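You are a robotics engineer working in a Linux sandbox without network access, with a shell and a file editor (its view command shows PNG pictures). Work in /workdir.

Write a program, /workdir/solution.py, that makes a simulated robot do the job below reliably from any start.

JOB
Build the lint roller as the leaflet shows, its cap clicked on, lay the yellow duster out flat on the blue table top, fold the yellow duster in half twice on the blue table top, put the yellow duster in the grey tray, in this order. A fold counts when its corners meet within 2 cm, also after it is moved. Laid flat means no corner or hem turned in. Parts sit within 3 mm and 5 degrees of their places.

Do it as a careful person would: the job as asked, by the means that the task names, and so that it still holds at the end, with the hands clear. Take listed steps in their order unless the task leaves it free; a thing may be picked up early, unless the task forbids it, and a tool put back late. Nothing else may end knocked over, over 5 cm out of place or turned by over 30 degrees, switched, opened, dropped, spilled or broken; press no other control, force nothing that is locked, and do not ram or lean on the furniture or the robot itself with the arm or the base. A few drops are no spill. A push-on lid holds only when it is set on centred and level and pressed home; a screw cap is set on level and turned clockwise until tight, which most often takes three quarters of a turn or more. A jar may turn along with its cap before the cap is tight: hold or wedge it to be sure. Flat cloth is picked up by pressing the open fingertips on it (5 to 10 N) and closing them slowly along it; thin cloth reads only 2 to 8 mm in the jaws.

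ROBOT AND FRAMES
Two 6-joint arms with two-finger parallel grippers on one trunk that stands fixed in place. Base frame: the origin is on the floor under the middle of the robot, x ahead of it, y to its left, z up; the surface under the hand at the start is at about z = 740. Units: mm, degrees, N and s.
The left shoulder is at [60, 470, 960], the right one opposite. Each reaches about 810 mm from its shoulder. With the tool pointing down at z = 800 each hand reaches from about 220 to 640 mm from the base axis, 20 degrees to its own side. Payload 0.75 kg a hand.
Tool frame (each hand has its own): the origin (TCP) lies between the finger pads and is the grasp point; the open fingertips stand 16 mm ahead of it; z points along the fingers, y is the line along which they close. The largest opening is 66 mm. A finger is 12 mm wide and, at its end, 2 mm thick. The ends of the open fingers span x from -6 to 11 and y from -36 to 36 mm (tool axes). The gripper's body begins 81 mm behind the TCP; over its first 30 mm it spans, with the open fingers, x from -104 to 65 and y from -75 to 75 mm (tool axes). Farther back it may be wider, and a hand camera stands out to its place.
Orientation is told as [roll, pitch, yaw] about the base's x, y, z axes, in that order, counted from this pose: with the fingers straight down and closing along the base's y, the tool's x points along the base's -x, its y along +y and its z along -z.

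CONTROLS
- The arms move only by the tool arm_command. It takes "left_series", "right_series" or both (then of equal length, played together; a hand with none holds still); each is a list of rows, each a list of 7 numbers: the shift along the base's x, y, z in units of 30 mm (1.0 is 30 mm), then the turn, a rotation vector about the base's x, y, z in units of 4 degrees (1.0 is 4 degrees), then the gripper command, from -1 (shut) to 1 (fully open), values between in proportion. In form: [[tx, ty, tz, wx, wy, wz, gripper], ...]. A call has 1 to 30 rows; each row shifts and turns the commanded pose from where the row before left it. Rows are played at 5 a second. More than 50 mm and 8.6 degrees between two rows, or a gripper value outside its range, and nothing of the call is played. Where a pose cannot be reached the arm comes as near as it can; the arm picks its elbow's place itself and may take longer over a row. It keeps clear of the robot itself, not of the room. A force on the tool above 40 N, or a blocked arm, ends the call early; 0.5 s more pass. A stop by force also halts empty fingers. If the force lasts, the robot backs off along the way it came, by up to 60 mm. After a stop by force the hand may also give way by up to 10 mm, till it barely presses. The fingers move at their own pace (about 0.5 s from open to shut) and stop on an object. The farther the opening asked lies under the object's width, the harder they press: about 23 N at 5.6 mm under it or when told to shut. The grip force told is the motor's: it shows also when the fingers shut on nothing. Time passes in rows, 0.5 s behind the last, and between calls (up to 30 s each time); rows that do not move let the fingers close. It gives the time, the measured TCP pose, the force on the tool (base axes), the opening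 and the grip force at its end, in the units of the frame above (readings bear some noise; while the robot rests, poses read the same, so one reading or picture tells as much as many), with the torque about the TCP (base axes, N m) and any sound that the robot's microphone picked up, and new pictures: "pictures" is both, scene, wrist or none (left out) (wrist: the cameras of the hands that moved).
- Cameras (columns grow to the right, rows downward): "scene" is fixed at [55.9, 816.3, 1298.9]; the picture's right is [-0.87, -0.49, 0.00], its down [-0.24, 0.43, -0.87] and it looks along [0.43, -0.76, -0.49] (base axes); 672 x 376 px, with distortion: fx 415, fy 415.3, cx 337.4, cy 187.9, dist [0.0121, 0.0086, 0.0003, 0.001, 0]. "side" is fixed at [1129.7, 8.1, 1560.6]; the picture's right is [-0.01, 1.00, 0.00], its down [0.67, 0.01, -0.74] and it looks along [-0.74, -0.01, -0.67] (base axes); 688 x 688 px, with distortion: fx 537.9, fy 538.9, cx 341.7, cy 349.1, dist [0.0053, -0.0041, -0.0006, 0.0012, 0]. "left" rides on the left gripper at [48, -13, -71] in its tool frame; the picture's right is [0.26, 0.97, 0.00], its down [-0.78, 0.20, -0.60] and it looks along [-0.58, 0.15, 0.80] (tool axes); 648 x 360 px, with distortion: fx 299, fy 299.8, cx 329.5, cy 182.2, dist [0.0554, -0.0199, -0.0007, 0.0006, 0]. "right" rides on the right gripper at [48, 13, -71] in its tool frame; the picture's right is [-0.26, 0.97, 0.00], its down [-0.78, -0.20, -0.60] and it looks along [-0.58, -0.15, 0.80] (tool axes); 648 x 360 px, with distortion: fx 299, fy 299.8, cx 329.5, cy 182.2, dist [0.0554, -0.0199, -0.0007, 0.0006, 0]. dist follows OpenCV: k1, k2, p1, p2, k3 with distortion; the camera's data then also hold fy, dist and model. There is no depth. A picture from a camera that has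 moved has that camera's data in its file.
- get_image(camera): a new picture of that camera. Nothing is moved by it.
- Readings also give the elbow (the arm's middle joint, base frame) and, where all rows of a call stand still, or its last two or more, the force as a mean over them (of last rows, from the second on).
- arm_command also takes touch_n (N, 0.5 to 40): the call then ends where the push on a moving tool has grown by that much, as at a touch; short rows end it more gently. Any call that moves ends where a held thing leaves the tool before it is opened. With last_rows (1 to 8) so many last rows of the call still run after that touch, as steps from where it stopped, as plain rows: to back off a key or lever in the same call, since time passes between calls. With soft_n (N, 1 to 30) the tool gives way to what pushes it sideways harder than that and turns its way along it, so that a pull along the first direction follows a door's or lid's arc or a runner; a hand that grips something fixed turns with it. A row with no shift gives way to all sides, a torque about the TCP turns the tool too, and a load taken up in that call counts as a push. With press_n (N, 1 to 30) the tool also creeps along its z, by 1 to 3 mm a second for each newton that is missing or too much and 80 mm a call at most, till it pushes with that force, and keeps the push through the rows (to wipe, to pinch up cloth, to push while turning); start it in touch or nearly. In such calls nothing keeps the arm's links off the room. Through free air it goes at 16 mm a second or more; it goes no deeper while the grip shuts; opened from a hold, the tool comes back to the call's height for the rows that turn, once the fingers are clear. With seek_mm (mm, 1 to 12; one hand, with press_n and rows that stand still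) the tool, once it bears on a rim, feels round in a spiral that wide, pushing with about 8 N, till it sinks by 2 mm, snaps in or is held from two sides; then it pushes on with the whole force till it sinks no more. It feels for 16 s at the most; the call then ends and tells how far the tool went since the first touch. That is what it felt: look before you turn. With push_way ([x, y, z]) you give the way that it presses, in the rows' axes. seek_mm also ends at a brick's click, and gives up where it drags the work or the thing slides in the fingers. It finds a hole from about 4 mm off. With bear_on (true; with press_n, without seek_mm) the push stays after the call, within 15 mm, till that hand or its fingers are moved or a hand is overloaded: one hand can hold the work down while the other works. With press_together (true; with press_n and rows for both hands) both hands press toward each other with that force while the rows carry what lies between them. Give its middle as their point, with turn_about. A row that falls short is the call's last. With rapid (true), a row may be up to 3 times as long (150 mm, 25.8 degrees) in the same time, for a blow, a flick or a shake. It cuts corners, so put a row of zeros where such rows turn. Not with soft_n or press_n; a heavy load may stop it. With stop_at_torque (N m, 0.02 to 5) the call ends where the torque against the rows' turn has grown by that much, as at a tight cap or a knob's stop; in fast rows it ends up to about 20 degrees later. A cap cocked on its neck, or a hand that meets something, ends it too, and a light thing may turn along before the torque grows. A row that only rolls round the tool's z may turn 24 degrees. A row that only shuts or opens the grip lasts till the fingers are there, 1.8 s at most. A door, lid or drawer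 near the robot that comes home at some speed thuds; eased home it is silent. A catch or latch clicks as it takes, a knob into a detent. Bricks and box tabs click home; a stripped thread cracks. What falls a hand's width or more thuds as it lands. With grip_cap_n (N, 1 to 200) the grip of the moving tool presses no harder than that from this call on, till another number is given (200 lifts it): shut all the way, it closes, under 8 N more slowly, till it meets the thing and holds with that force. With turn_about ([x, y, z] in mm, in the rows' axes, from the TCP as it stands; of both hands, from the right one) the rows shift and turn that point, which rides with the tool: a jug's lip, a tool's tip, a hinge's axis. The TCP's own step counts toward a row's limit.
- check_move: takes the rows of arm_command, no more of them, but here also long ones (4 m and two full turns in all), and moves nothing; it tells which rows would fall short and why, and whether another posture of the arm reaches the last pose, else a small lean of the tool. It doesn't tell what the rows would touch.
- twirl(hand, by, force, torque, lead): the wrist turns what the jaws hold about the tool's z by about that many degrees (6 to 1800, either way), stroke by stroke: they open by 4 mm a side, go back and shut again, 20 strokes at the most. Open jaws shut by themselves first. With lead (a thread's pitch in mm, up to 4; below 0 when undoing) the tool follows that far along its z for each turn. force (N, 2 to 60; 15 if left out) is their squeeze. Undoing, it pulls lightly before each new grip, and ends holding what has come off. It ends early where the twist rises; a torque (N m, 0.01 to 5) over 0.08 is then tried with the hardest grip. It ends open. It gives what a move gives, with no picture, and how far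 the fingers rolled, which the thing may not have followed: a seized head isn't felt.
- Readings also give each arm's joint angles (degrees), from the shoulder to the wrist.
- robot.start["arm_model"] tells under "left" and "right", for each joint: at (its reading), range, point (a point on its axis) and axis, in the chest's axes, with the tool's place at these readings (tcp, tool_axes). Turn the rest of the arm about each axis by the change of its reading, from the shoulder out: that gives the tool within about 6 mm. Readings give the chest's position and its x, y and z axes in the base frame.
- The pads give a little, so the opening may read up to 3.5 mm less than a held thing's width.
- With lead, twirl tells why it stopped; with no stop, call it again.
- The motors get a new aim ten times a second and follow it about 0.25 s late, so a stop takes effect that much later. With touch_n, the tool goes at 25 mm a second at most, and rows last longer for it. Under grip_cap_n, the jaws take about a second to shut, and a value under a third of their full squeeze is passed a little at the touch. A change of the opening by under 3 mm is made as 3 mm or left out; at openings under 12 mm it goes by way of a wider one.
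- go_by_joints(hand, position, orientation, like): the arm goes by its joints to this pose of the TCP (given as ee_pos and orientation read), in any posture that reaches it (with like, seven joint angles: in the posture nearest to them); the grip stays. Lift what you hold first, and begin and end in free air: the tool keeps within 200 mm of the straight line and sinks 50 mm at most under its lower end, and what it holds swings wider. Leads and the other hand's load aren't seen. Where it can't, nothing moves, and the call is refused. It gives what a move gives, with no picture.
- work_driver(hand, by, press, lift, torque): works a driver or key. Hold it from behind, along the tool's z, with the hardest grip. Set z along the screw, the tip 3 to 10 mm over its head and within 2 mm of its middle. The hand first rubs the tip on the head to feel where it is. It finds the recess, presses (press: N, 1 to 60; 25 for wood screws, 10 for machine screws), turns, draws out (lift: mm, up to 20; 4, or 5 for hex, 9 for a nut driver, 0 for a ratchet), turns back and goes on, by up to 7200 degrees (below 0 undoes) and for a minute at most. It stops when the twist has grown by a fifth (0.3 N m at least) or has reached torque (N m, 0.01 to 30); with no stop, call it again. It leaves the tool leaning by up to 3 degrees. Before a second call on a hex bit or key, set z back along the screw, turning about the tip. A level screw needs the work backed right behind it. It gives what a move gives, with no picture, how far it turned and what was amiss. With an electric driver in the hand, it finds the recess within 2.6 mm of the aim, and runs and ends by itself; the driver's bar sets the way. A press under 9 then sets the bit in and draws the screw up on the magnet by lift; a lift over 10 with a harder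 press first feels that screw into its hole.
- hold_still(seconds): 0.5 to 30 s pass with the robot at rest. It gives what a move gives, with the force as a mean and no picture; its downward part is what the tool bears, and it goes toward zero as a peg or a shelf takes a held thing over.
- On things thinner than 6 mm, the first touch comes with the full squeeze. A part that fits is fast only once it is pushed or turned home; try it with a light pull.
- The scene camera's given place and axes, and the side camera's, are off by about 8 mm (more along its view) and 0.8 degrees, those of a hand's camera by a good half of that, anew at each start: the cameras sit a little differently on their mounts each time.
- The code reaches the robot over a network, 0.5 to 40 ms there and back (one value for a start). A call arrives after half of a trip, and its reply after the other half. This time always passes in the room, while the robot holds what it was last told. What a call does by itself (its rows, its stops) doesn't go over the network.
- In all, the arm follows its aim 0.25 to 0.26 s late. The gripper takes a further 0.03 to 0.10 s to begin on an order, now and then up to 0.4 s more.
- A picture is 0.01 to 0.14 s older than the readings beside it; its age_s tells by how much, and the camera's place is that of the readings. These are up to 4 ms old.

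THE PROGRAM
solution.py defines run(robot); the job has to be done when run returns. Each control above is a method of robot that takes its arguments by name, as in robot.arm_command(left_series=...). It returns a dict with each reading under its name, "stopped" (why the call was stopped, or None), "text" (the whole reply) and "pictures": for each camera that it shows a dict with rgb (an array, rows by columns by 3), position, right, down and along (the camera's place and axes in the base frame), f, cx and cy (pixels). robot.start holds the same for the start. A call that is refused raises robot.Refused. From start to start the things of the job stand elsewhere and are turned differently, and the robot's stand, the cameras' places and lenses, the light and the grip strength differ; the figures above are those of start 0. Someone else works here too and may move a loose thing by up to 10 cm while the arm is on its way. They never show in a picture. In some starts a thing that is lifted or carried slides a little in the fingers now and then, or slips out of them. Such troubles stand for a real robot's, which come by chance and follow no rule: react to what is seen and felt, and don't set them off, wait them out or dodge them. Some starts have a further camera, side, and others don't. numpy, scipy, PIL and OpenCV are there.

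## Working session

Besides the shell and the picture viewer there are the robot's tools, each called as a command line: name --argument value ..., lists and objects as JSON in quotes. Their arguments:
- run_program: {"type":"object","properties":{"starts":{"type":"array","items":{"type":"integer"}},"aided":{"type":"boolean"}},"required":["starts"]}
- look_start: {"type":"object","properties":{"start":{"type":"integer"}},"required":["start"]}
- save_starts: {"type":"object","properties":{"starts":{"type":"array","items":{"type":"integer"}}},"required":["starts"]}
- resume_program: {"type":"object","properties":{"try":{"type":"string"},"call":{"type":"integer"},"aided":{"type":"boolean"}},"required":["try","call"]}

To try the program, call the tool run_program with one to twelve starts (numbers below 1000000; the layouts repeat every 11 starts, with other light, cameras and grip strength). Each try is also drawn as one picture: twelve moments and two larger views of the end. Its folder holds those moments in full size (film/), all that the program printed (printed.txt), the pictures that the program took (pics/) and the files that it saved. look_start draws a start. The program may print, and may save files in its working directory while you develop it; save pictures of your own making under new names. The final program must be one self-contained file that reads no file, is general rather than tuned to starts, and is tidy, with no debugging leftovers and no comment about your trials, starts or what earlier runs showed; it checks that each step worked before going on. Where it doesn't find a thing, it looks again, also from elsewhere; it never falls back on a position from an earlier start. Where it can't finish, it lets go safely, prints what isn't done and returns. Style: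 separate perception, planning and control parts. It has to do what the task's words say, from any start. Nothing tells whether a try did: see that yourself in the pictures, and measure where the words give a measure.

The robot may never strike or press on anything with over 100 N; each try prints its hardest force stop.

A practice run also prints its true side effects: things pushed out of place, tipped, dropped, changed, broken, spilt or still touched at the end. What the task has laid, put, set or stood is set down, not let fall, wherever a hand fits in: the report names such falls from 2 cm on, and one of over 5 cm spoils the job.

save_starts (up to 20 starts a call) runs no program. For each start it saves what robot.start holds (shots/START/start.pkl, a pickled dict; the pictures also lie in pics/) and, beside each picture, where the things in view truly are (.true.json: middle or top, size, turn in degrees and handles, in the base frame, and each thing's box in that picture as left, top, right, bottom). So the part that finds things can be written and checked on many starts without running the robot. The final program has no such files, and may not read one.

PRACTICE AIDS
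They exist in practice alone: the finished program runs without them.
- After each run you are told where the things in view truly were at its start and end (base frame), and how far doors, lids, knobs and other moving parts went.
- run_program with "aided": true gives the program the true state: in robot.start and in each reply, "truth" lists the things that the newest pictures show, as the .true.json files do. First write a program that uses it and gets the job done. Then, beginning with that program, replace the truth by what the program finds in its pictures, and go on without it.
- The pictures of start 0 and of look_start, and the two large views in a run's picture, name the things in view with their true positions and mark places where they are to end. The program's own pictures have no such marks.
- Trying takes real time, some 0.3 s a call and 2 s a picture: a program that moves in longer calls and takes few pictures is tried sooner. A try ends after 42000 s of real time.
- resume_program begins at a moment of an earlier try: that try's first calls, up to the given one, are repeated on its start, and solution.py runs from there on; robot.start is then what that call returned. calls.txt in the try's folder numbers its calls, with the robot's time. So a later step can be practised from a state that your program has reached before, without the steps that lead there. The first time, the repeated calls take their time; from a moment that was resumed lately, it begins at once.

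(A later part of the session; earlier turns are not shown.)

View /workdir/view/m.png

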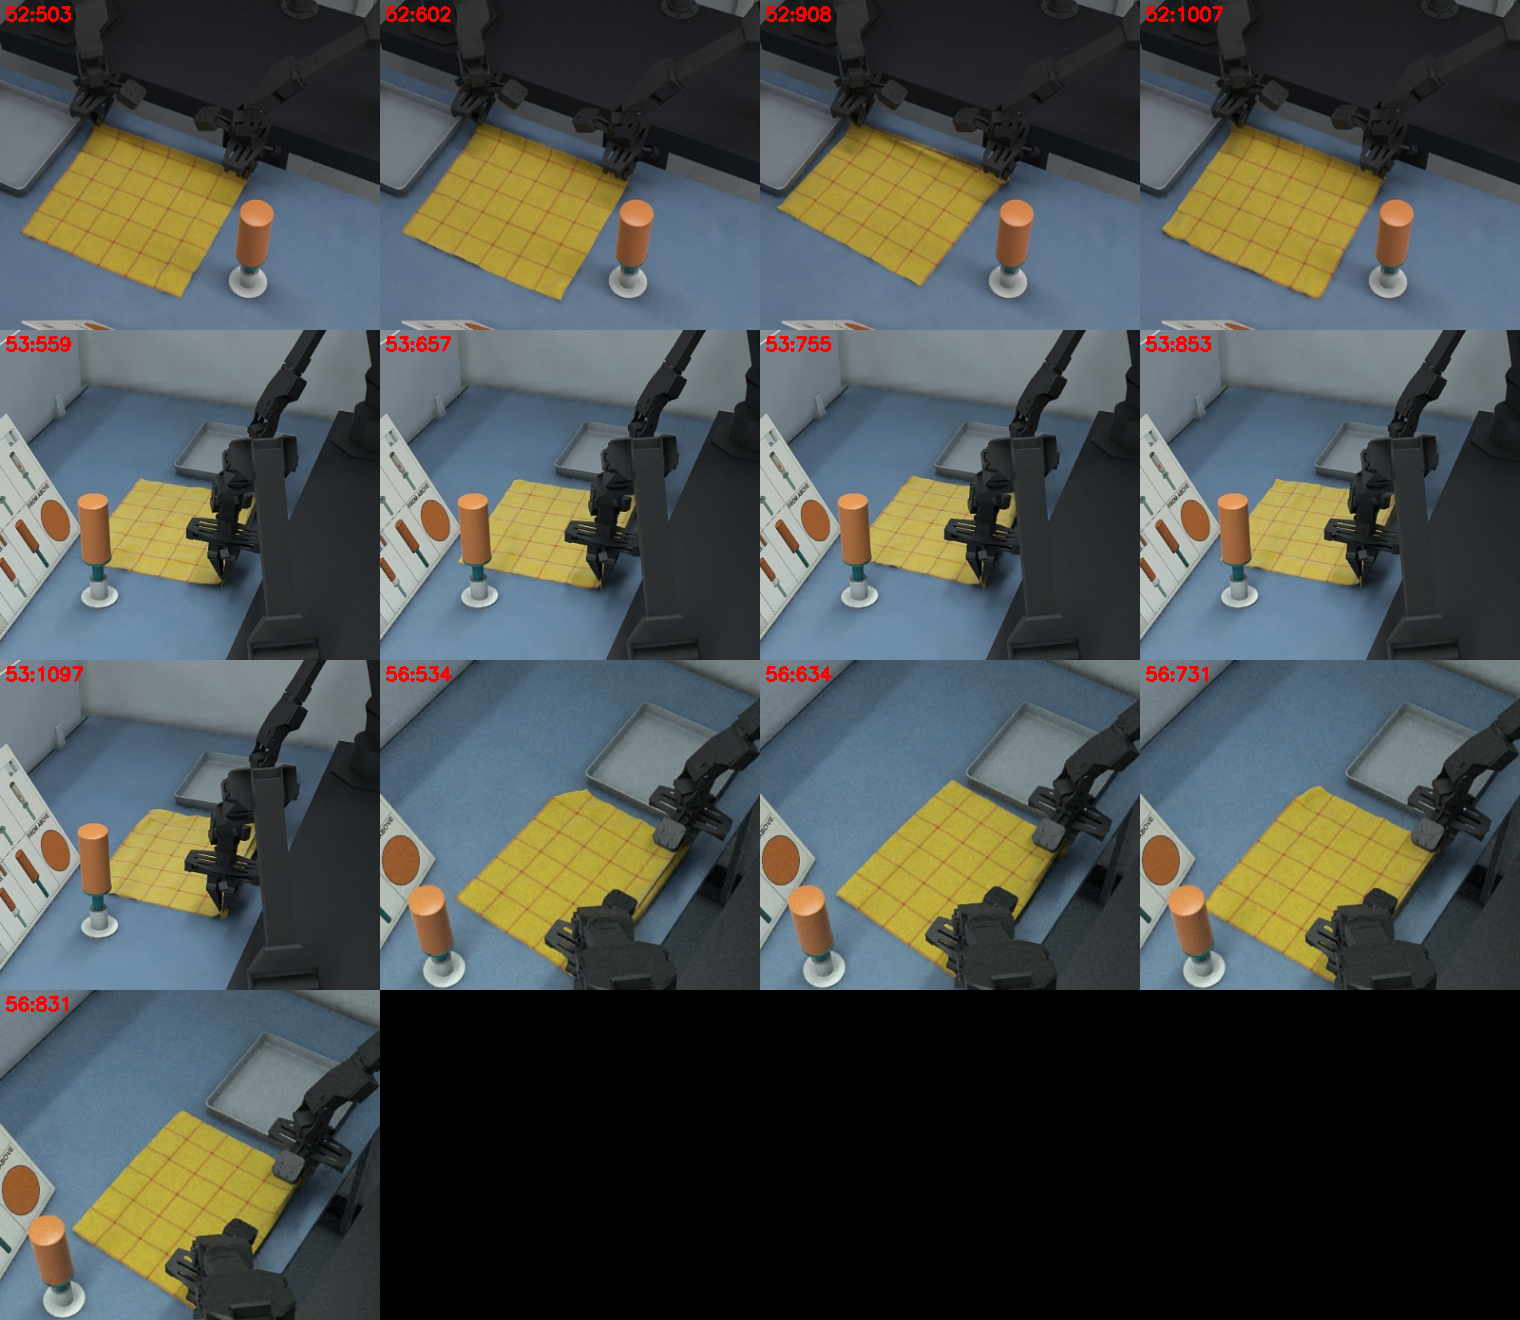

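```bash
cd /workdir && for s in 52 54 55 58 63; do echo == $s; awk '/DONE 2/{p=1} /Spreading the duster anew/{if(p)print; p=0} p' runs/036_start$s/out.txt | grep -v -E "checkpoint|DONE" | sed -E 's/ t=[0-9]+ rt=[0-9]+//' | cut -c1-215; done
```

```text
== 52
[620] RECT (350.0, 350.0) sides [350.3 351.7 355.2 360.4] faults [4.3 3.5] [[223, -275, 741], [225, 82, 744], [579, 79, 746], [574, -276, 741]] open 1.0 top 748.0 
[620] GAPS [351.  354.  355.1 357.  500.  502.1]
[622] hover left -14.0 0.0 0.127
[624] hover right -15.5 1.0 0.116
[624] crease [401.8 -96.9] 89 333 (array([ 386. , -165.5]), 180, -260) 0
[630]   open left -3.0 0.118 [ 1.7 -0.2  2.3] 9.9 roll 0.6
[631]   open right 1.5 0.098 [-0.3 -2.5  3.3] 10.1 roll 0.5
[634]   shut left 2.0 [151. 154.] [44.5 40.5] want -3.5 w 3.6
[635]   shut right -2.0 [ 99. 123.] [41.5 45.5] want 3.5 w 3.1
[647]   open left -7.0 0.147 [-2.5  1.2  2.2] 10.0 roll 0.5
[648]   open right 2.5 0.095 [-2.9 -1.1  3.1] 10.3 roll 0.5
  [649] main/do_job/fold_twice/fold_once/pinch_middle/gather/play stop: stopped in row 9 (right hand): the held thing left the tool; the commanded pose is now the measured one | sound: None
[652]   shut left -12.0 [149. 150.] [31.5 55.5] want -3.5 w 2.5
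[653]   shut right -1.75 [102. 116.] [42.  45.5] want 3.5 w 2.2
[664]   open left -13.0 0.045 [ 1.3 -0.4  2.1] 9.1 roll 0.4
[665]   open right 5.0 0.093 [0.3 0.8 3.2] 10.7 roll 0.7
[668]   shut left -16.25 [128. 152.] [22.  54.5] want -3.5 w 2.5
[669]   shut right -4.0 [ 95. 107.] [36. 44.] want 3.5 w 2.5
[679]   open left -18.0 0.049 [ 2.2 -1.6  2.2] 9.5 roll 0.7
[680]   open right 3.0 0.122 [-0.5 -1.   3.3] 10.9 roll 0.7
[683]   shut left None [3. 3.] [52.5 21. ] want -3.5 w 2.2
[684]   shut right -9.75 [99. 34.] [28.  47.5] want 3.5 w 1.4
[686] lifted [[425, -287, 777], [377, 63, 742], [411, 117, 796], [427, -233, 741]] open 0.12 top 932.0 
[688] turned [[565, 114, 780], [214, 73, 777], [175, 125, 828], [505, 116, 742]] open 0.13 top 962.0 
[690] folded [[576, -28, 741], [220, 9, 741], [173, -41, 730], [521, 17, 741]] open 0.52 top 773.0 
[694] [ 386. -100.] [-0. -1.]
[701] RECT (350.0, 175.0) sides [363.8 193.  391.6 168.2] faults [51.2 37. ] [[576, -28, 741], [221, 10, 741], [173, -40, 730], [521, 18, 741]] open 0.54 top 761.0 
[701] GAPS [ 70.2  71.7 300.1 353.  357.  403.3]
Spreading the duster anew: the duster doesn't lie as it should.
[1025] RECT (350.0, 350.0) sides [349.4 353.5 352.1 354.4] faults [4.4 6. ] [[583, 71, 743], [230, 77, 741], [224, -278, 741], [574, -274, 753]] open 0.98 top 753.0 
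[1025] GAPS [345.3 350.2 353.1 355.1 491.6 500.7]
[1027] hover left -12.0 -6.0 0.091
[1029] hover right -14.0 4.0 0.087
[1029] crease [ 400.1 -101.8] 89 331 (array([ 386. , -165.5]), 180, -260) 0
[1038]   open left -2.0 0.090 [-0.1  0.4  2.2] 10.2 roll 0.5
[1039]   open right 3.5 0.055 [0.8 0.7 3.4] 8.9 roll 0.5
[1042]   shut left -1.75 [191. 237.] [41.  44.5] want -3.5 w 2.5
[1043]   shut right 3.0 [ 85. 113.] [47. 41.] want 3.5 w 2.5
[1045] lifted [[426, 72, 763], [420, 71, 762], [398, -284, 763], [422, -274, 769]] open 0.11 top 941.0 
[1047] turned [[204, 121, 791], [205, 113, 789], [558, 101, 765], [545, 133, 776]] open 0.11 top 965.0 
[1049] folded [[209, -13, 743], [211, -15, 741], [570, -20, 742], [558, -16, 757]] open 0.47 top 782.0 
[1053] [ 386. -100.] [-0. -1.]
[1060] RECT (350.0, 175.0) sides [352.4 175.3 361.8 179.5] faults [7.1 5.3] [[209, -12, 743], [211, -15, 741], [569, -20, 743], [557, -15, 756]] open 0.51 top 757.0 
[1060] GAPS [  4.1  18.4 346.3 348.3 358.  360.1]
[1062] hover left -11.0 0.5 0.038
[1064] hover right -2.0 -2.5 0.087
[1064] crease [389.  -90.8] 92 128 (array([300.5, -40. ]), 90, -260) 2
[1070]   open left 1.5 0.049 [-1.1  0.6  5.8] 9.4 roll 0.4
[1071]   open right -2.0 0.053 [2.1 1.9 7. ] 11.6 roll -0.6
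[1074]   shut left 4.0 [ 90. 109.] [49.5 41.5] want 0.0 w 3.1
[1075]   shut right -1.0 [29. 28.] [46. 48.] want 0.0 w 2.8
[1086]   open left -5.0 0.074 [-1.7  0.4  6. ] 10.9 roll 0.3
[1087]   open right 6.0 0.081 [-0.4  0.3  7. ] 9.9 roll -0.6
  [1088] main/do_job/fold_twice/fold_once/pinch_middle/gather/play stop: stopped in row 9 (right hand): the held thing left the tool; the commanded pose is now the measured one | sound: None
[1091]   shut left -7.25 [35. 64.] [32.  46.5] want 0.0 w 8.7
[1092]   shut right -1.75 [146. 144.] [46.  49.5] want 0.0 w 2.2
[1104]   open left -7.5 0.100 [ 3.4 -1.3  5.8] 10.1 roll 0.3
[1105]   open right 18.0 0.065 [-1.5  0.7  7. ] 10.7 roll -0.6
  [1106] main/do_job/fold_twice/fold_once/pinch_middle/gather/play stop: stopped in row 9 (right hand): the held thing left the tool; the commanded pose is now the measured one | sound: None
[1109]   shut left -6.5 [ 87. 111.] [35.5 48.5] want 0.0 w 9.5
[1110]   shut right 15.0 [162. 123.] [51. 21.] want 0.0 w 3.1
[1119]   open left -16.0 0.085 [ 1.4 -3.2  6. ] 9.9 roll 0.4
[1120]   open right 9.0 0.062 [1.9 0.2 6.8] 10.3 roll -0.6
[1123]   shut left -13.75 [104. 124.] [30.5 58. ] want 0.0 w 2.5
[1124]   shut right None [69. -1.] [60.5 44. ] want 0.0 w 3.9
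[1125] SHORT left [373.1 -24.9 918.3] [381.6 -28.9 940. ] time_s: 1804.9
left_ee_pos: [374.0, -20.0, 933.7]
left_orientation: [-1.0, -34.3, -88.5]
left_force: [-0.3, -2.3, -4.6]
left_ft_torque: [-0.15, -0.07, 0.0]
left_grip_width: 2.5
left_finger_force: 20.1
[1126] lifted [[328, -16, 747], [357, -10, 754], [375, -22, 767], [407, -20, 785]] open 0.09 top 939.0 
[1128] turned [[537, 56, 771], [568, 55, 787], [573, 40, 787], [608, 40, 813]] open 0.09 top 955.0 
[1130] folded [[435, 47, 741], [431, 49, 743], [439, 29, 749], [424, 32, 756]] open 0.23 top 790.0 
[1134] [366. -40.] [-1.  0.]
[1139] RECT (175.0, 175.0) sides [178.2 192.3 173.6 171.5] faults [21.4 16.3] [[433, 47, 741], [428, 49, 743], [437, 29, 749], [423, 31, 755]] open 0.26 top 776.0 
[1139] GAPS [ 5.7 15.4 20.1 22.2 22.7 23.5]
[1153] scoop [263.8 -46.9] [275.9 -45.3 745.4] [294.2 -39.6] w 8.1
[1160] RECT (175.0, 175.0) sides [178.3 194.4 170.2 170. ] faults [22.9 17. ] [[437, 44, 741], [432, 46, 743], [439, 26, 749], [425, 28, 754]] open 0.26 top 765.0 
[1160] GAPS [ 5.7 15.  19.8 22.  22.2 23.9]
[1174] scoop [268.3 -48.1] [278.8 -44.3 745.3] [296.  -40.3] w 6.4
[1177] hangs [[301, 34, 751], [301, 41, 751], [302, 58, 778], [309, 75, 796]] open 0.1 top 956.0 
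[1186] tray [ 386. -438.  770.] 0
[1186] [ 341.  -170.5] [ 0. -1.]
[1191] RECT (175.0, 175.0) sides [168.9 185.1 193.  193.3] faults [20.8 16.9] [[267, -73, 741], [266, -70, 741], [281, -87, 748], [282, -97, 755]] open 0.28 top 773.0 
[1191] GAPS [ 3.2 12.2 21.  23.7 31.6 34.4]
[1203] scoop [ 343.  -256.2] [ 338.9 -251.1  744.6] [ 346.8 -227.1] w 9.2
[1210] RECT (175.0, 175.0) sides [170.7 186.5 192.7 188.4] faults [21.  17.2] [[265, -67, 741], [265, -63, 741], [280, -82, 749], [282, -92, 755]] open 0.28 top 771.0 
[1210] GAPS [ 4.  11.8 22.7 25.5 33.3 36.4]
[1223] scoop [ 349.6 -246.8] [ 345.7 -242.3  744.3] [ 352.2 -218. ] w 9.0
[1230] RECT (175.0, 175.0) sides [170.7 185.5 193.5 189.7] faults [20.8 16.6] [[263, -63, 741], [263, -59, 741], [279, -78, 749], [281, -88, 755]] open 0.28 top 770.0 
[1230] GAPS [ 4.  11.8 23.3 26.1 33.8 36.9]
[1244] scoop [ 356.2 -238.8] [ 358.6 -229.4  744.8] [ 358.1 -210.6] w 4.2
[1247] hangs [[333, -258, 753], [333, -248, 760], [329, -218, 789], [322, -203, 812]] open 0.08 top 969.0 
[1255] RECT (175.0, 175.0) sides [169.7 207.  184.6 181.8] faults [15.  13.6] [[357, -345, 745], [306, -350, 745], [327, -372, 756], [324, -387, 762]] open 0.28 top 782.0 
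[1255] GAPS [16.4 32.3 41.8 44.5 51.2 56.1]
Spreading the duster anew: the duster doesn't lie as it should.
== 54
[561] RECT (350.0, 350.0) sides [354.2 345.4 351.5 359.2] faults [3.2 6. ] [[570, 108, 748], [562, -230, 748], [212, -230, 741], [219, 127, 741]] open 0.98 top 753.0 
[561] GAPS [338.1 350.1 351.6 357.1 492.4 495.1]
[563] hover left -16.0 -1.5 0.109
[565] hover right -20.5 6.5 0.101
[565] crease [395.6 -50.1] 89 334 (array([ 396. , -162.5]), 180, -260) 0
[571]   open left -0.5 0.073 [-0.  -0.2  1.9] 10.2 roll 0.6
[572]   open right 1.0 0.088 [0.4 0.2 4.7] 11.8 roll 0.4
[575]   shut left -1.75 [61. 60.] [40.5 44. ] want -3.5 w 3.1
[576]   shut right 2.5 [155. 166.] [47. 42.] want 3.5 w 4.0
[578] lifted [[402, 113, 761], [404, -230, 766], [382, -237, 761], [391, 121, 758]] open 0.09 top 940.0 
[580] turned [[214, 115, 786], [554, 126, 774], [564, 80, 766], [207, 104, 784]] open 0.11 top 960.0 
[582] folded [[221, -2, 752], [566, -10, 750], [575, -17, 741], [217, -7, 741]] open 0.49 top 785.0 
[586] [396. -97.] [-0. -1.]
[593] RECT (350.0, 175.0) sides [358.1 174.7 357.9 179.6] faults [5.1 5.9] [[221, -1, 752], [566, -9, 750], [575, -17, 741], [217, -7, 741]] open 0.5 top 756.0 
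[593] GAPS [ 13.2  15.  345.1 349.1 354.5 358.1]
[595] hover left -13.5 0.5 0.061
[597] hover right -7.0 -9.5 0.063
[597] crease [403.9 -78.4] 92 136 (array([300.5, -37. ]), 90, -260) 1
[605]   open left 0.0 0.068 [ 2.6 -1.5  5.4] 11.8 roll 0.4
[606]   open right 0.5 0.084 [-2.1 -1.1  9.3] 10.3 roll -0.1
[609]   shut left 0.75 [148.  75.] [45.5 44. ] want 0.0 w 4.0
[610]   shut right -0.75 [114. 108.] [54.  55.5] want 0.0 w 3.2
[611] SHORT left [401.1  -8.8 915.8] [408.2 -14.1 940. ] time_s: 889.1
left_ee_pos: [392.9, -11.0, 929.5]
left_orientation: [-0.7, -33.2, -92.5]
left_force: [-0.5, -1.1, -4.5]
left_ft_torque: [-0.11, -0.04, 0.04]
left_grip_width: 3.4
left_finger_force: 26.1
[612] lifted [[367, -21, 760], [414, -33, 759], [384, -39, 747], [374, -27, 747]] open 0.08 top 939.0 
[614] turned [[554, 41, 790], [578, 32, 790], [565, 21, 773], [564, 33, 778]] open 0.09 top 956.0 
[616] folded [[421, 31, 741], [440, 27, 753], [447, 21, 742], [442, 14, 741]] open 0.23 top 786.0 
[620] [366. -37.] [-1.  0.]
[625] RECT (175.0, 175.0) sides [174.7 171.8 183.7 179.9] faults [5.  6.5] [[420, 31, 741], [439, 27, 753], [446, 21, 742], [441, 14, 741]] open 0.27 top 775.0 
[625] GAPS [ 8.7 14.4 17.8 22.8 27.  27.9]
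[637] scoop [266.9 -43.5] [273.3 -46.7 744.2] [293.7 -37.3] w 2.2
[644] RECT (175.0, 175.0) sides [176.3 172.1 182.8 177.7] faults [8.1 5.8] [[441, 19, 741], [451, 9, 754], [464, 6, 742], [460, 0, 741]] open 0.26 top 767.0 
[644] GAPS [ 7.3 17.9 18.2 19.2 26.4 26.9]
Spreading the duster anew: the folded duster can't be picked up.
== 55
[557] RECT (350.0, 350.0) sides [349.5 349.  351.3 357.8] faults [5.3 9.4] [[222, 132, 742], [220, -223, 741], [565, -232, 748], [577, 115, 741]] open 0.97 top 750.0 
[557] GAPS [345.2 347.3 355.  355.4 491.6 500.2]
[559] hover left -12.5 2.5 0.126
[561] hover right -18.5 7.0 0.128
[561] crease [394.8 -52.9] 88 332 (array([ 386. , -162.5]), 180, -260) 1
[567]   open left -3.0 0.156 [ 1.4 -0.5  2.9] 9.4 roll 0.8
[568]   open right 4.0 0.100 [2.1 0.6 3.3] 9.6 roll 0.8
[571]   shut left 2.5 [174. 161.] [44.5 39.5] want -3.5 w 2.3
[572]   shut right -1.0 [147. 157.] [44. 46.] want 3.5 w 2.3
[582]   open left -6.0 0.128 [3.  0.4 2.6] 10.1 roll 0.6
[583]   open right 7.5 0.143 [-2.6 -1.5  3.1] 8.7 roll 0.5
[586]   shut left 0.0 [197. 178.] [42.5 42.5] want -3.5 w 2.9
[587]   shut right 6.0 [143. 153.] [45. 33.] want 3.5 w 2.9
[596]   open left -3.0 0.046 [-2.9  1.5  2.3] 9.9 roll 0.1
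[599]   shut left -5.25 [230. 173.] [28.5 39. ] want -3.5 w 2.9
[601] lifted [[386, 126, 768], [400, -228, 770], [405, -226, 769], [416, 126, 781]] open 0.09 top 944.0 
[603] turned [[199, 88, 789], [553, 117, 765], [548, 150, 770], [199, 123, 804]] open 0.12 top 963.0 
[605] folded [[210, -15, 741], [567, -20, 741], [562, -6, 743], [207, -16, 742]] open 0.47 top 782.0 
[609] [386. -97.] [-0. -1.]
[616] RECT (350.0, 175.0) sides [353.3 183.3 360.1 173.8] faults [11.2 10.2] [[210, -14, 741], [567, -20, 741], [562, -4, 745], [207, -15, 742]] open 0.51 top 755.0 
[616] GAPS [  3.3  17.2 352.2 355.2 357.1 360. ]
[618] hover left -13.0 1.0 0.055
[620] hover right -12.0 -1.0 0.073
[620] crease [386.1 -89.9] 91 135 (array([300.5, -22. ]), 90, -260) 0
Spreading the duster anew: there is no room to pinch the duster's middle.
[1015] RECT (350.0, 350.0) sides [351.9 351.  349.3 355.4] faults [6.9 4.5] [[220, 128, 750], [549, 125, 764], [572, -215, 741], [223, -224, 744]] open 0.97 top 764.0 
[1015] GAPS [329.3 341.6 349.1 352.1 478.  491.6]
[1017] hover left -11.5 0.5 0.109
[1019] hover right -16.5 2.0 0.112
[1019] crease [394.9 -44.7] 91 331 (array([ 386. , -162.5]), 180, -260) 1
[1026]   open left -3.0 0.117 [-0.4 -1.5  2.6] 9.6 roll 0.5
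[1027]   open right 1.5 0.093 [0.8 0.1 3.2] 11.0 roll 0.3
  [1028] main/do_job/fold_twice/fold_once/pinch_middle/gather/play stop: stopped in row 9 (right hand): the held thing left the tool; the commanded pose is now the measured one | sound: None
[1031]   shut left 2.25 [146. 151.] [45.  40.5] want -3.5 w 2.2
[1032]   shut right -2.25 [151. 149.] [41.  45.5] want 3.5 w 2.3
[1044]   open left -3.5 0.144 [-3.   2.4  2.6] 11.5 roll -0.1
[1045]   open right 7.5 0.091 [3.5 2.9 3.6] 10.1 roll 1.5
[1048]   shut left 2.25 [151. 166.] [44.5 40. ] want -3.5 w 2.2
[1049]   shut right -2.25 [150. 152.] [41.  45.5] want 3.5 w 2.3
[1059]   open left -2.0 0.076 [ 0.3 -1.1  2.4] 9.4 roll 0.5
[1060]   open right 8.5 0.074 [-1.5 -1.6  3. ] 10.6 roll 0.4
  [1061] main/do_job/fold_twice/fold_once/pinch_middle/gather/play stop: stopped in row 8 (right hand): the held thing left the tool; the commanded pose is now the measured one | sound: None
[1064]   shut left 3.25 [154. 149.] [45.5 39. ] want -3.5 w 2.3
[1065]   shut right 4.0 [146. 133.] [41. 33.] want 3.5 w 2.3
[1074]   open left 2.0 0.034 [ 2.2 -0.1  2.6] 11.0 roll 0.6
[1077]   shut left 4.0 [265. 186.] [46.5 38.5] want -3.5 w 2.6
[1079] lifted [[408, 130, 761], [442, 111, 779], [406, -234, 780], [400, -226, 762]] open 0.12 top 939.0 
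[1081] turned [[202, 87, 793], [223, 140, 807], [566, 101, 785], [555, 94, 764]] open 0.12 top 961.0 
[1083] folded [[216, -13, 741], [234, -23, 766], [579, -37, 741], [573, -18, 741]] open 0.47 top 781.0 
== 58
[710] RECT (350.0, 350.0) sides [348.  351.5 354.9 358.3] faults [3.3 4. ] [[582, 126, 746], [574, -223, 743], [222, -223, 741], [229, 133, 741]] open 1.0 top 749.0 
[710] GAPS [349.1 352.  353.1 356.1 495.7 501.4]
[712] hover left -12.0 -7.0 0.121
[714] hover right -17.0 3.5 0.122
[714] crease [395.4 -51.8] 88 333 (array([ 386. , -166.5]), 180, -260) 0
[722]   open left -2.5 0.086 [ 0.5 -1.9  2.5] 10.8 roll 0.6
[723]   open right 2.0 0.131 [-0.9 -1.1  1.6] 10.0 roll 0.5
[726]   shut left -1.5 [153. 189.] [41. 44.] want -3.5 w 3.0
[727]   shut right 2.25 [154. 154.] [45.  40.5] want 3.5 w 2.6
[729] lifted [[422, 128, 760], [409, -223, 764], [408, -228, 763], [408, 129, 758]] open 0.08 top 940.0 
[731] turned [[205, 118, 786], [555, 119, 770], [561, 119, 767], [205, 104, 785]] open 0.11 top 960.0 
[733] folded [[215, 0, 745], [568, -6, 744], [576, -10, 743], [218, -6, 741]] open 0.47 top 785.0 
[737] [ 386. -101.] [-0. -1.]
[744] RECT (350.0, 175.0) sides [357.5 174.5 358.5 177.9] faults [7.6 6.6] [[215, 0, 745], [568, -6, 744], [576, -10, 743], [218, -6, 741]] open 0.5 top 760.0 
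[744] GAPS [  7.8   9.  350.  353.1 358.  361.1]
[746] hover left -11.5 -0.5 0.058
[748] hover right -7.0 -1.5 0.049
[748] crease [392.4 -88.6] 90 132 (array([300.5, -26. ]), 90, -260) 2
[755]   open left 2.0 0.047 [-0.2 -0.5  6.6] 10.6 roll 0.5
[756]   open right None 0.014 [ 1.7 -0.2  4.9] 11.0 roll -0.4
[759]   shut left 3.5 [103.  99.] [48.5 41.5] want 0.0 w 2.6
[760]   shut right -1.5 [112.  99.] [44. 47.] want 0.0 w 2.6
[771]   open left -3.5 0.048 [ 2.4 -2.8  6.9] 11.2 roll 0.7
[772]   open right 7.0 0.103 [-3.6 -1.1  5. ] 9.3 roll -0.0
  [773] main/do_job/fold_twice/fold_once/pinch_middle/gather/play stop: stopped in row 9 (left hand): the held thing left the tool; the commanded pose is now the measured one | sound: None
[776]   shut left -0.75 [105.  97.] [42.5 44. ] want 0.0 w 4.3
[777]   shut right -1.75 [114. 178.] [45.  48.5] want 0.0 w 2.3
[784]   open right 24.5 0.079 [-2.3 -0.1  5.2] 11.1 roll -0.1
[787]   shut right 7.75 [135.  66.] [36.  20.5] want 0.0 w 4.6
[794]   open right 20.5 0.047 [1.2 2.2 5.5] 10.3 roll -0.9
[797]   shut right None [120.   2.] [31.5 40. ] want 0.0 w 3.6
[798] SHORT left [395.6 -29.9 921.4] [409.1 -25.8 940. ] time_s: 1255.7
left_ee_pos: [398.4, -20.9, 932.7]
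left_orientation: [-3.0, -33.7, -95.4]
left_force: [-0.5, -4.1, -3.5]
left_ft_torque: [-0.17, -0.04, 0.0]
left_grip_width: 4.0
left_finger_force: 28.4
[799] lifted [[371, -49, 765], [416, -48, 772], [414, -55, 756], [377, -40, 754]] open 0.09 top 941.0 
[801] turned [[545, 14, 774], [590, 26, 789], [593, 18, 771], [550, 28, 766]] open 0.08 top 951.0 
[803] folded [[398, 33, 747], [435, 28, 746], [446, 18, 742], [442, 20, 741]] open 0.21 top 797.0 
[807] [366. -26.] [-1.  0.]
[812] RECT (175.0, 175.0) sides [161.  174.1 176.4 164. ] faults [11.4  8.1] [[406, 40, 741], [447, 29, 744], [457, 18, 744], [453, 21, 741]] open 0.24 top 791.0 
[812] GAPS [ 5.8 10.4 14.9 42.6 50.7 55.6]
Spreading the duster anew: the folded duster can't be picked up.
== 63
[523] RECT (350.0, 350.0) sides [354.5 353.2 349.7 358.5] faults [11.5  5.2] [[581, 78, 741], [578, -274, 741], [224, -276, 741], [243, 68, 741]] open 1.0 top 748.0 
[523] GAPS [338.1 344.5 352.  354.  478.7 502.8]
[525] hover left -12.0 0.5 0.128
[527] hover right -16.0 5.0 0.107
[527] crease [399.7 -98.1] 89 333 (array([ 386. , -165.5]), 180, -260) 0
[534]   open left -1.0 0.147 [-0.2  2.5  2.7] 9.7 roll 0.2
[535]   open right -0.5 0.103 [-3.1 -2.5  3.6] 10.1 roll 0.1
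  [536] main/do_job/fold_twice/fold_once/pinch_middle/gather/play stop: stopped in row 9 (right hand): the held thing left the tool; the commanded pose is now the measured one | sound: None
[539]   shut left -1.5 [167. 175.] [40.5 43.5] want -3.5 w 2.4
[540]   shut right 3.0 [154. 152.] [46. 40.] want 3.5 w 2.2
[542] lifted [[421, 78, 757], [406, -273, 770], [404, -283, 769], [421, 66, 764]] open 0.11 top 946.0 
[544] turned [[201, 87, 789], [548, 92, 771], [558, 89, 767], [211, 91, 799]] open 0.09 top 965.0 
[546] folded [[210, -5, 741], [565, -14, 741], [570, -24, 741], [225, -39, 745]] open 0.5 top 783.0 
[550] [ 386. -100.] [-0. -1.]
[557] RECT (350.0, 175.0) sides [354.9 178.8 360.6 177.6] faults [9.  6.7] [[210, -5, 741], [565, -13, 741], [570, -23, 741], [225, -38, 745]] open 0.52 top 769.0 
[557] GAPS [ 11.2  36.5 340.9 345.3 355.1 360.4]
[559] hover left -18.0 4.0 0.073
[561] hover right -13.5 -3.5 0.082
[561] crease [391.6 -90.2] 91 145 (array([310.5, -40. ]), 90, -260) 1
[568]   open left 1.0 0.111 [ 1.6 -2.   5. ] 9.7 roll 0.3
[569]   open right 0.5 0.026 [1.1 0.9 7. ] 11.0 roll -0.2
[572]   shut left 2.5 [164. 131.] [45.5 40.5] want 0.0 w 2.1
[573]   shut right 1.0 [233. 168.] [42.5 40.5] want 0.0 w 3.2
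[581]   open left -9.0 0.102 [ 1.1 -2.5  5. ] 10.7 roll 0.3
[584]   shut left None [  1. 146.] [51.  40.5] want 0.0 w 2.9
[591]   open left -9.0 0.054 [-0.1  0.9  5.1] 10.4 roll 0.0
[594]   shut left None [  1. 173.] [43.  41.5] want 0.0 w 3.0
[602]   open left -6.0 0.056 [ 1.1 -2.4  5. ] 11.4 roll 0.6
[605]   shut left None [  1. 148.] [48.5 30. ] want 0.0 w 3.5
[607] lifted [[378, -26, 756], [382, -28, 786], [428, -121, 741], [370, -94, 748]] open 0.09 top 940.0 
[609] turned [[569, 31, 778], [581, 38, 812], [579, -84, 741], [553, -62, 745]] open 0.09 top 954.0 
[611] folded [[435, 57, 741], [430, 47, 744], [499, -83, 741], [476, -57, 741]] open 0.28 top 789.0 
[615] [376. -40.] [-1.  0.]
[620] RECT (175.0, 175.0) sides [250.6 260.9 189.  181.6] faults [74.7 37.6] [[436, 58, 741], [431, 48, 743], [501, -82, 741], [477, -56, 741]] open 0.33 top 771.0 
[620] GAPS [ 11.4  35.4 113.7 121.1 147.7 154.4]
Spreading the duster anew: the duster doesn't lie as it should.
```

```bash
cd /workdir && cat build.py; ls dev/ runs/036_start58 | head -120 | tr '\n' ' '; grep -n "def restore" -A25 -r dev/*.py | grep -v "sol.py\|_x.py" | head -60; sed -n 700,705p runs/036_start58/calls.txt
```

```text
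import glob,sys
src=''.join(open(f).read() for f in sorted(glob.glob('/workdir/src/[a-z]_*.py')))
open('/workdir/dev/sol.py','w').write(src)
if len(sys.argv)>1:
    if sys.argv[1]=='final': src=''.join(l for l in src.splitlines(True) if not l.rstrip().endswith('#D'))
    extra='' if sys.argv[1]=='final' else open('/workdir/dev/hooks.py').read()+(open(sys.argv[1]).read() if sys.argv[1]!='dev' else '')
    open('/workdir/solution.py','w').write(src+extra)
dev/: __pycache__ _v.py _x.py cal1.py cal2.pkl cal2.py cal3.py cal4.py cl.py dry.py dry2.py ed.py fit0.py hooks.py hull.py kin0.py lay.py layouts.pkl lib0.py seq.py sol.py t1.py t10.py t11.py t12.py t13.py t14.py t15.py t16.py t17.py t18.py t19.py t2.py t20.py t21.py t22.py t23.py t24.py t25.py t26.py t3.py t30.py t31.py t32.py t33.py t34.py t4.py t40.py t41.py t42.py t43.py t5.py t6.py t7.py t8.py t9.py v.py x_all.py x_build.py x_c1.py x_c2.py x_c3.py x_carry.py x_lay.py x_p1.py x_peck.py x_pick.py x_servo.py x_step.py x_survey.py  runs/036_start58: calls.txt ck_cap.pkl ck_cover.pkl ck_drum.pkl ck_flat.pkl ck_fold1.pkl ck_fold2.pkl ck_lifted1.pkl ck_lifted2.pkl ck_ring.pkl ck_roll.pkl ck_survey.pkl film film.png log.pkl out.txt pics printed.txt sil_1011_nothing.png sil_1011_over.png sil_1028_over.png sil_1032_near.png sil_1038_over.png sil_1042_near.png sil_1061_nothing.png sil_1061_over.png sil_401_over.png sil_405_near.png sil_422_over.png sil_426_near.png sil_469_over.png sil_473_near.png sil_504_over.png sil_508_near.png sil_521_near.png sil_549_over.png sil_553_near.png sil_565_near.png sil_600_over.png sil_605_near.png sil_617_near.png sil_649_over.png sil_653_near.png sil_667_near.png sil_702_over.png sil_709_over.png sil_743_over.png dev/hooks.py:37:def restore(rig,path):
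dev/hooks.py-38-    st=pickle.load(open(path,'rb'))
dev/hooks.py-39-    for h,(o,m) in st['arms'].items(): rig.arms[h].offsets=o; rig.arms[h].mount=Pose(*m)
dev/hooks.py-40-    rig.openings=st['openings']; rig.held={h:unplain(b) for h,b in st['held'].items()}
dev/hooks.py-41-    rig.scene.bodies={n:unplain(b) for n,b in st['bodies'].items()}; rig.scene.leaflet=unplain(st['leaflet']); rig.scene.tray=unplain(st['tray'])
dev/hooks.py-42-    SPY[0].n=st['n']; rig.scene.front=st.get('front') or rig.scene.bodies['stand'].pose.p[0]-280
dev/hooks.py-43-def run(robot):
dev/hooks.py-44-    sys.stdout=open('out.txt','w',buffering=1)
dev/hooks.py-45-    spy=SPY[0]=Spy(robot); rig=RIG[0]=Rig(spy)
dev/hooks.py-46-    try: main(rig,spy)
dev/hooks.py-47-    except Exception: traceback.print_exc(file=sys.stdout)
dev/hooks.py-48-    pickle.dump(spy.log,open('log.pkl','wb'))
700 1070.4 s arm_command
701 1072.0 s arm_command
702 1072.7 s arm_command
703 1072.9 s get_image
704 1074.7 s arm_command
705 1075.5 s arm_command
```

```bash
cd /workdir && sed -n 1,242p src/a_geometry.py | grep -v '^\s*$' | sed -n 1,215p
```

```text
"""Build a lint roller, then spread a duster, fold it twice and put it in a tray.
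The program has five parts: geometry, perception, planning, control and the job.
Lengths are in mm and angles in degrees, in the robot's base frame unless told otherwise.
"""
from collections import namedtuple
from copy import copy
from itertools import product
import cv2
import numpy as np
from scipy.optimize import least_squares
from scipy.spatial.transform import Rotation
# ======================================================================================
# Geometry
# ======================================================================================
TABLE_Z = 740.0
HANDS = ("left", "right")
OPEN, SHUT = 66.0, 0.0
UP = np.array([0.0, 0.0, 1.0])
TOOL_DOWN = np.diag([-1.0, 1.0, -1.0])
TIPS = np.array([3.9, 0.0, 15.4])
class Failure(Exception):
    """A step of the job can't be done."""
class Setback(Exception):
    """A step went wrong, but it can be begun anew."""
def unit(v):
    v = np.asarray(v, float)
    return v / np.maximum(np.linalg.norm(v, axis=-1, keepdims=True), 1e-9)
def norm(v):
    return np.linalg.norm(v, axis=-1)
def rot(vector):
    """The matrix of a rotation vector."""
    return cv2.Rodrigues(np.radians(np.asarray(vector, float)))[0]
def rotvec(matrix):
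    return np.degrees(Rotation.from_matrix(matrix).as_rotvec())
def turn_between(a, b):
    """The least rotation that takes direction a to direction b."""
    axis = np.cross(a, b)
    return rot(unit(axis) * np.degrees(np.arctan2(norm(axis), np.dot(a, b))))
def heading(v):
    return np.degrees(np.arctan2(v[1], v[0]))
def toward(angle):
    return np.array([np.cos(np.radians(angle)), np.sin(np.radians(angle))])
def wrap(angle):
    return (angle + 180) % 360 - 180
def at_height(xy, z):
    return np.array([xy[0], xy[1], z], float)
def tool_axes(azimuth, lean):
    """Tool axes with the fingers leaning from straight down toward the azimuth."""
    return rot([0, 0, azimuth]) @ rot([0, -lean, 0]) @ TOOL_DOWN
class Pose(namedtuple("Pose", "p R")):
    """A place p and axes R (as columns)."""
    def __matmul__(self, other):
        return Pose(self.p + self.R @ other.p, self.R @ other.R)
    def inverse(self):
        return Pose(-self.p @ self.R, self.R.T)
    def to_world(self, points):
        return np.asarray(points, float) @ self.R.T + self.p
    def to_local(self, points):
        return (np.asarray(points, float) - self.p) @ self.R
    def shifted(self, by):
        return Pose(self.p + by, self.R)
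    def nudged(self, step):
        """Shifted by step[:3] and turned by step[3:], both in its own axes."""
        return self @ Pose(np.asarray(step[:3], float), rot(step[3:]))
    def step_to(self, other):
        change = self.inverse() @ other
        return np.r_[change.p, rotvec(change.R)]
def between(a, b, share):
    """The pose that lies by that share along the straight way from pose a to pose b."""
    return a.nudged(share * a.step_to(b))
def upright(xy, z=TABLE_Z):
    return Pose(at_height(xy, z), np.eye(3))
def tips_at(point, axes):
    """The tool's pose that has the middle of the fingertips at a point."""
    return Pose(np.asarray(point, float) - axes @ TIPS, axes)
def distance_to_segment(points, a, b):
    share = np.clip((points - a) @ (b - a) / max((b - a) @ (b - a), 1e-9), 0, 1)
    return norm(points - a - share[..., None] * (b - a))
class Arm:
    """The kinematics of one arm, with the calibration of its joints and its camera."""
    UPPER = np.array([60.0, 0.0, 300.0])
    FOREARM, HAND = 300.0, 199.75
    LIMITS = np.array([[-170, -98, 22, -120, 18, -168], [170, 66, 170, 120, 121, 168]])
    LINK_TO_TOOL = np.array([[0.0, 0, 1], [0, 1, 0], [-1, 0, 0]])
    def __init__(self, hand):
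        self.hand = hand
        self.side = side = 1 if hand == "right" else -1
        self.shoulder = np.array([60.0, -470.0 * side, 960.0])
        self.offsets = np.zeros(6)
        along = unit([-0.5766, -0.1527 * side, 0.8026])
        right = unit(np.cross([0, 0, side], along) * side * -1)
        self.mount = Pose(np.array([48.1, 12.7 * side, -71.4]),
                          np.column_stack([right, np.cross(along, right), along]))
    def links(self, q):
        """The elbow, the wrist and the tool's pose at the joint angles q."""
        waist = rot([0, 0, self.side * q[0]])
        elbow = self.shoulder + waist @ rot([0, q[1], 0]) @ self.UPPER
        forearm = waist @ rot([0, q[1] + q[2] - 90, 0])
        wrist = elbow + self.FOREARM * forearm[:, 0]
        axes = (forearm @ rot([self.side * q[3], 0, 0]) @ rot([0, q[4], 0])
                @ rot([self.side * q[5], 0, 0]) @ self.LINK_TO_TOOL)
        return elbow, wrist, Pose(wrist + self.HAND * axes[:, 2], axes)
    def pose(self, q):
        return self.links(q)[2]
    def joints(self, pose):
        """The joint angles for a tool pose, with the arm stretched where it is too far."""
        span = pose.p - self.HAND * pose.R[:, 2] - self.shoulder
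        upper = norm(self.UPPER)
        length = np.clip(norm(span), 20, upper + self.FOREARM - 1e-6)
        rise = np.degrees(np.arcsin(unit(span)[2]))
        at_shoulder, at_wrist = (np.degrees(np.arccos((a * a + length ** 2 - b * b) / (2 * a * length)))
                                 for a, b in ((upper, self.FOREARM), (self.FOREARM, upper)))
        lift = np.degrees(np.arctan2(self.UPPER[2], self.UPPER[0])) - rise - at_shoulder
        dip = at_wrist - rise
        m = (rot([0, 0, heading(span)]) @ rot([0, dip, 0])).T @ pose.R @ self.LINK_TO_TOOL.T
        return np.array([self.side * heading(span), lift, dip + 90 - lift,
                         self.side * heading([-m[2, 0], m[1, 0]]),
                         np.degrees(np.arccos(np.clip(m[0, 0], -1, 1))),
                         self.side * heading([m[0, 2], m[0, 1]])])
    def leeway(self, pose):
        """How far the joints are from their limits at a tool pose; below zero it is out of reach."""
        q = self.joints(pose) - self.offsets
        return min((q - self.LIMITS[0]).min(), (self.LIMITS[1] - q).min())
    def at_ease(self, pose):
        """Whether a tool pose is far enough within reach for the arm's sag to do no harm."""
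        return norm(pose.p - self.HAND * pose.R[:, 2] - self.shoulder) < 582 and self.joints(pose)[4] < 115
    def capsules(self, pose):
        """The arm at a tool pose as segments with radii."""
        elbow, wrist, _ = self.links(self.joints(pose))
        hand = [((0, 0, -200), (0, 0, -100), 45), ((0, -65, -90), (0, 65, -90), 32),
                ((-90, 0, -115), (55, 0, -90), 36), ((0, 0, -80), (4, 0, 0), 25)]
        return [(elbow, wrist, 45)] + [(*pose.to_world([a, b]), radius) for a, b, radius in hand]
    def reading(self, reply):
        """The joint angles and the tool's pose as the motors tell them."""
        q = np.delete(np.array(reply[self.hand + "_joint angles"], float), 2)
        turn = Rotation.from_euler("xyz", reply[self.hand + "_orientation"], degrees=True)
        return q, Pose(np.array(reply[self.hand + "_ee_pos"], float), turn.as_matrix() @ TOOL_DOWN)
    def corrected(self, q, told, play=0.0):
        """Where the tool truly is when the motors tell q and the pose told."""
        return self.pose(q + self.offsets + play) @ self.pose(q).inverse() @ told
    def outward(self, point):
        return heading(np.asarray(point)[:2] - self.shoulder[:2])
# A finger's cross sections in the tool frame: z, the span in x, the span in y beyond the opening.
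FINGER_SECTIONS = [(15.4, (-0.9, 8.7), (0, 2.2)), (-30, (-19, 21), (3, 22)), (-40, (-28, 31), (3, 28)),
                   (-52, (-26, 29), (3, 28)), (-66, (-19, 21), (3, 27))]
# The spans of the gripper's rail, back plate, bracket, front block, motor and wrist in the tool frame.
GRIPPER_BOXES = [((-17, 17), (-75, 75), (-100, -76)), ((-35, 33), (-75, 75), (-101, -98)),
                 ((-38, -20), (-13, 13), (-135, -87)), ((-115, -58), (-24, 24), (-138, -97)),
                 ((-35, 15), (-22, 22), (-135, -100)), ((-33, 33), (-33, 33), (-225, -135))]
def finger_blocks(opening):
    """The corners of the convex pieces of both fingers, in the tool frame."""
    return [np.array([[x, side * (opening / 2 + y), z] for z, xs, ys in pair for x in xs for y in ys])
            for side in (-1, 1) for pair in zip(FINGER_SECTIONS, FINGER_SECTIONS[1:])]
# The roller's parts as stacks of round or ten-sided prisms (radius, bottom, top, sides),
# with the further circles (radius, height) that show on them.
Shape = namedtuple("Shape", "prisms circles")
SHAPES = {
    "holder": Shape([(36.0, 0, 5, 0), (16.4, 5, 48.7, 0)], []),
    "handle": Shape([(10.9, 48.7, 97.2, 0), (28.0, 97.2, 101.2, 0), (5.0, 101.2, 210.5, 0)], [(3.4, 213.4)]),
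    "ring": Shape([(16.35, 0.6, 11.55, 0)], [(5.7, 12)]),
    "drum": Shape([(18.15, 0, 88, 10)], [(5.2, 88)]),
    "roll": Shape([(23.5, 0, 100, 0)], [(19.7, 100)]),
    "cap": Shape([(22.0, 0.3, 3, 0), (10.5, 3, 17.2, 0)], []),
    "cover": Shape([(27.2, 0, 125, 0)], []),
}
SHAPES["stand"] = Shape(SHAPES["holder"].prisms + SHAPES["handle"].prisms, SHAPES["handle"].circles)
PARTS = ("ring", "drum", "roll", "cap", "cover")
# A body's pose has its origin in the middle of its foot and its z along its axis.
Body = namedtuple("Body", "name pose")
def height_of(name):
    return SHAPES[name].prisms[-1][2]
def radius_of(name):
    return max(prism[0] for prism in SHAPES[name].prisms)
```

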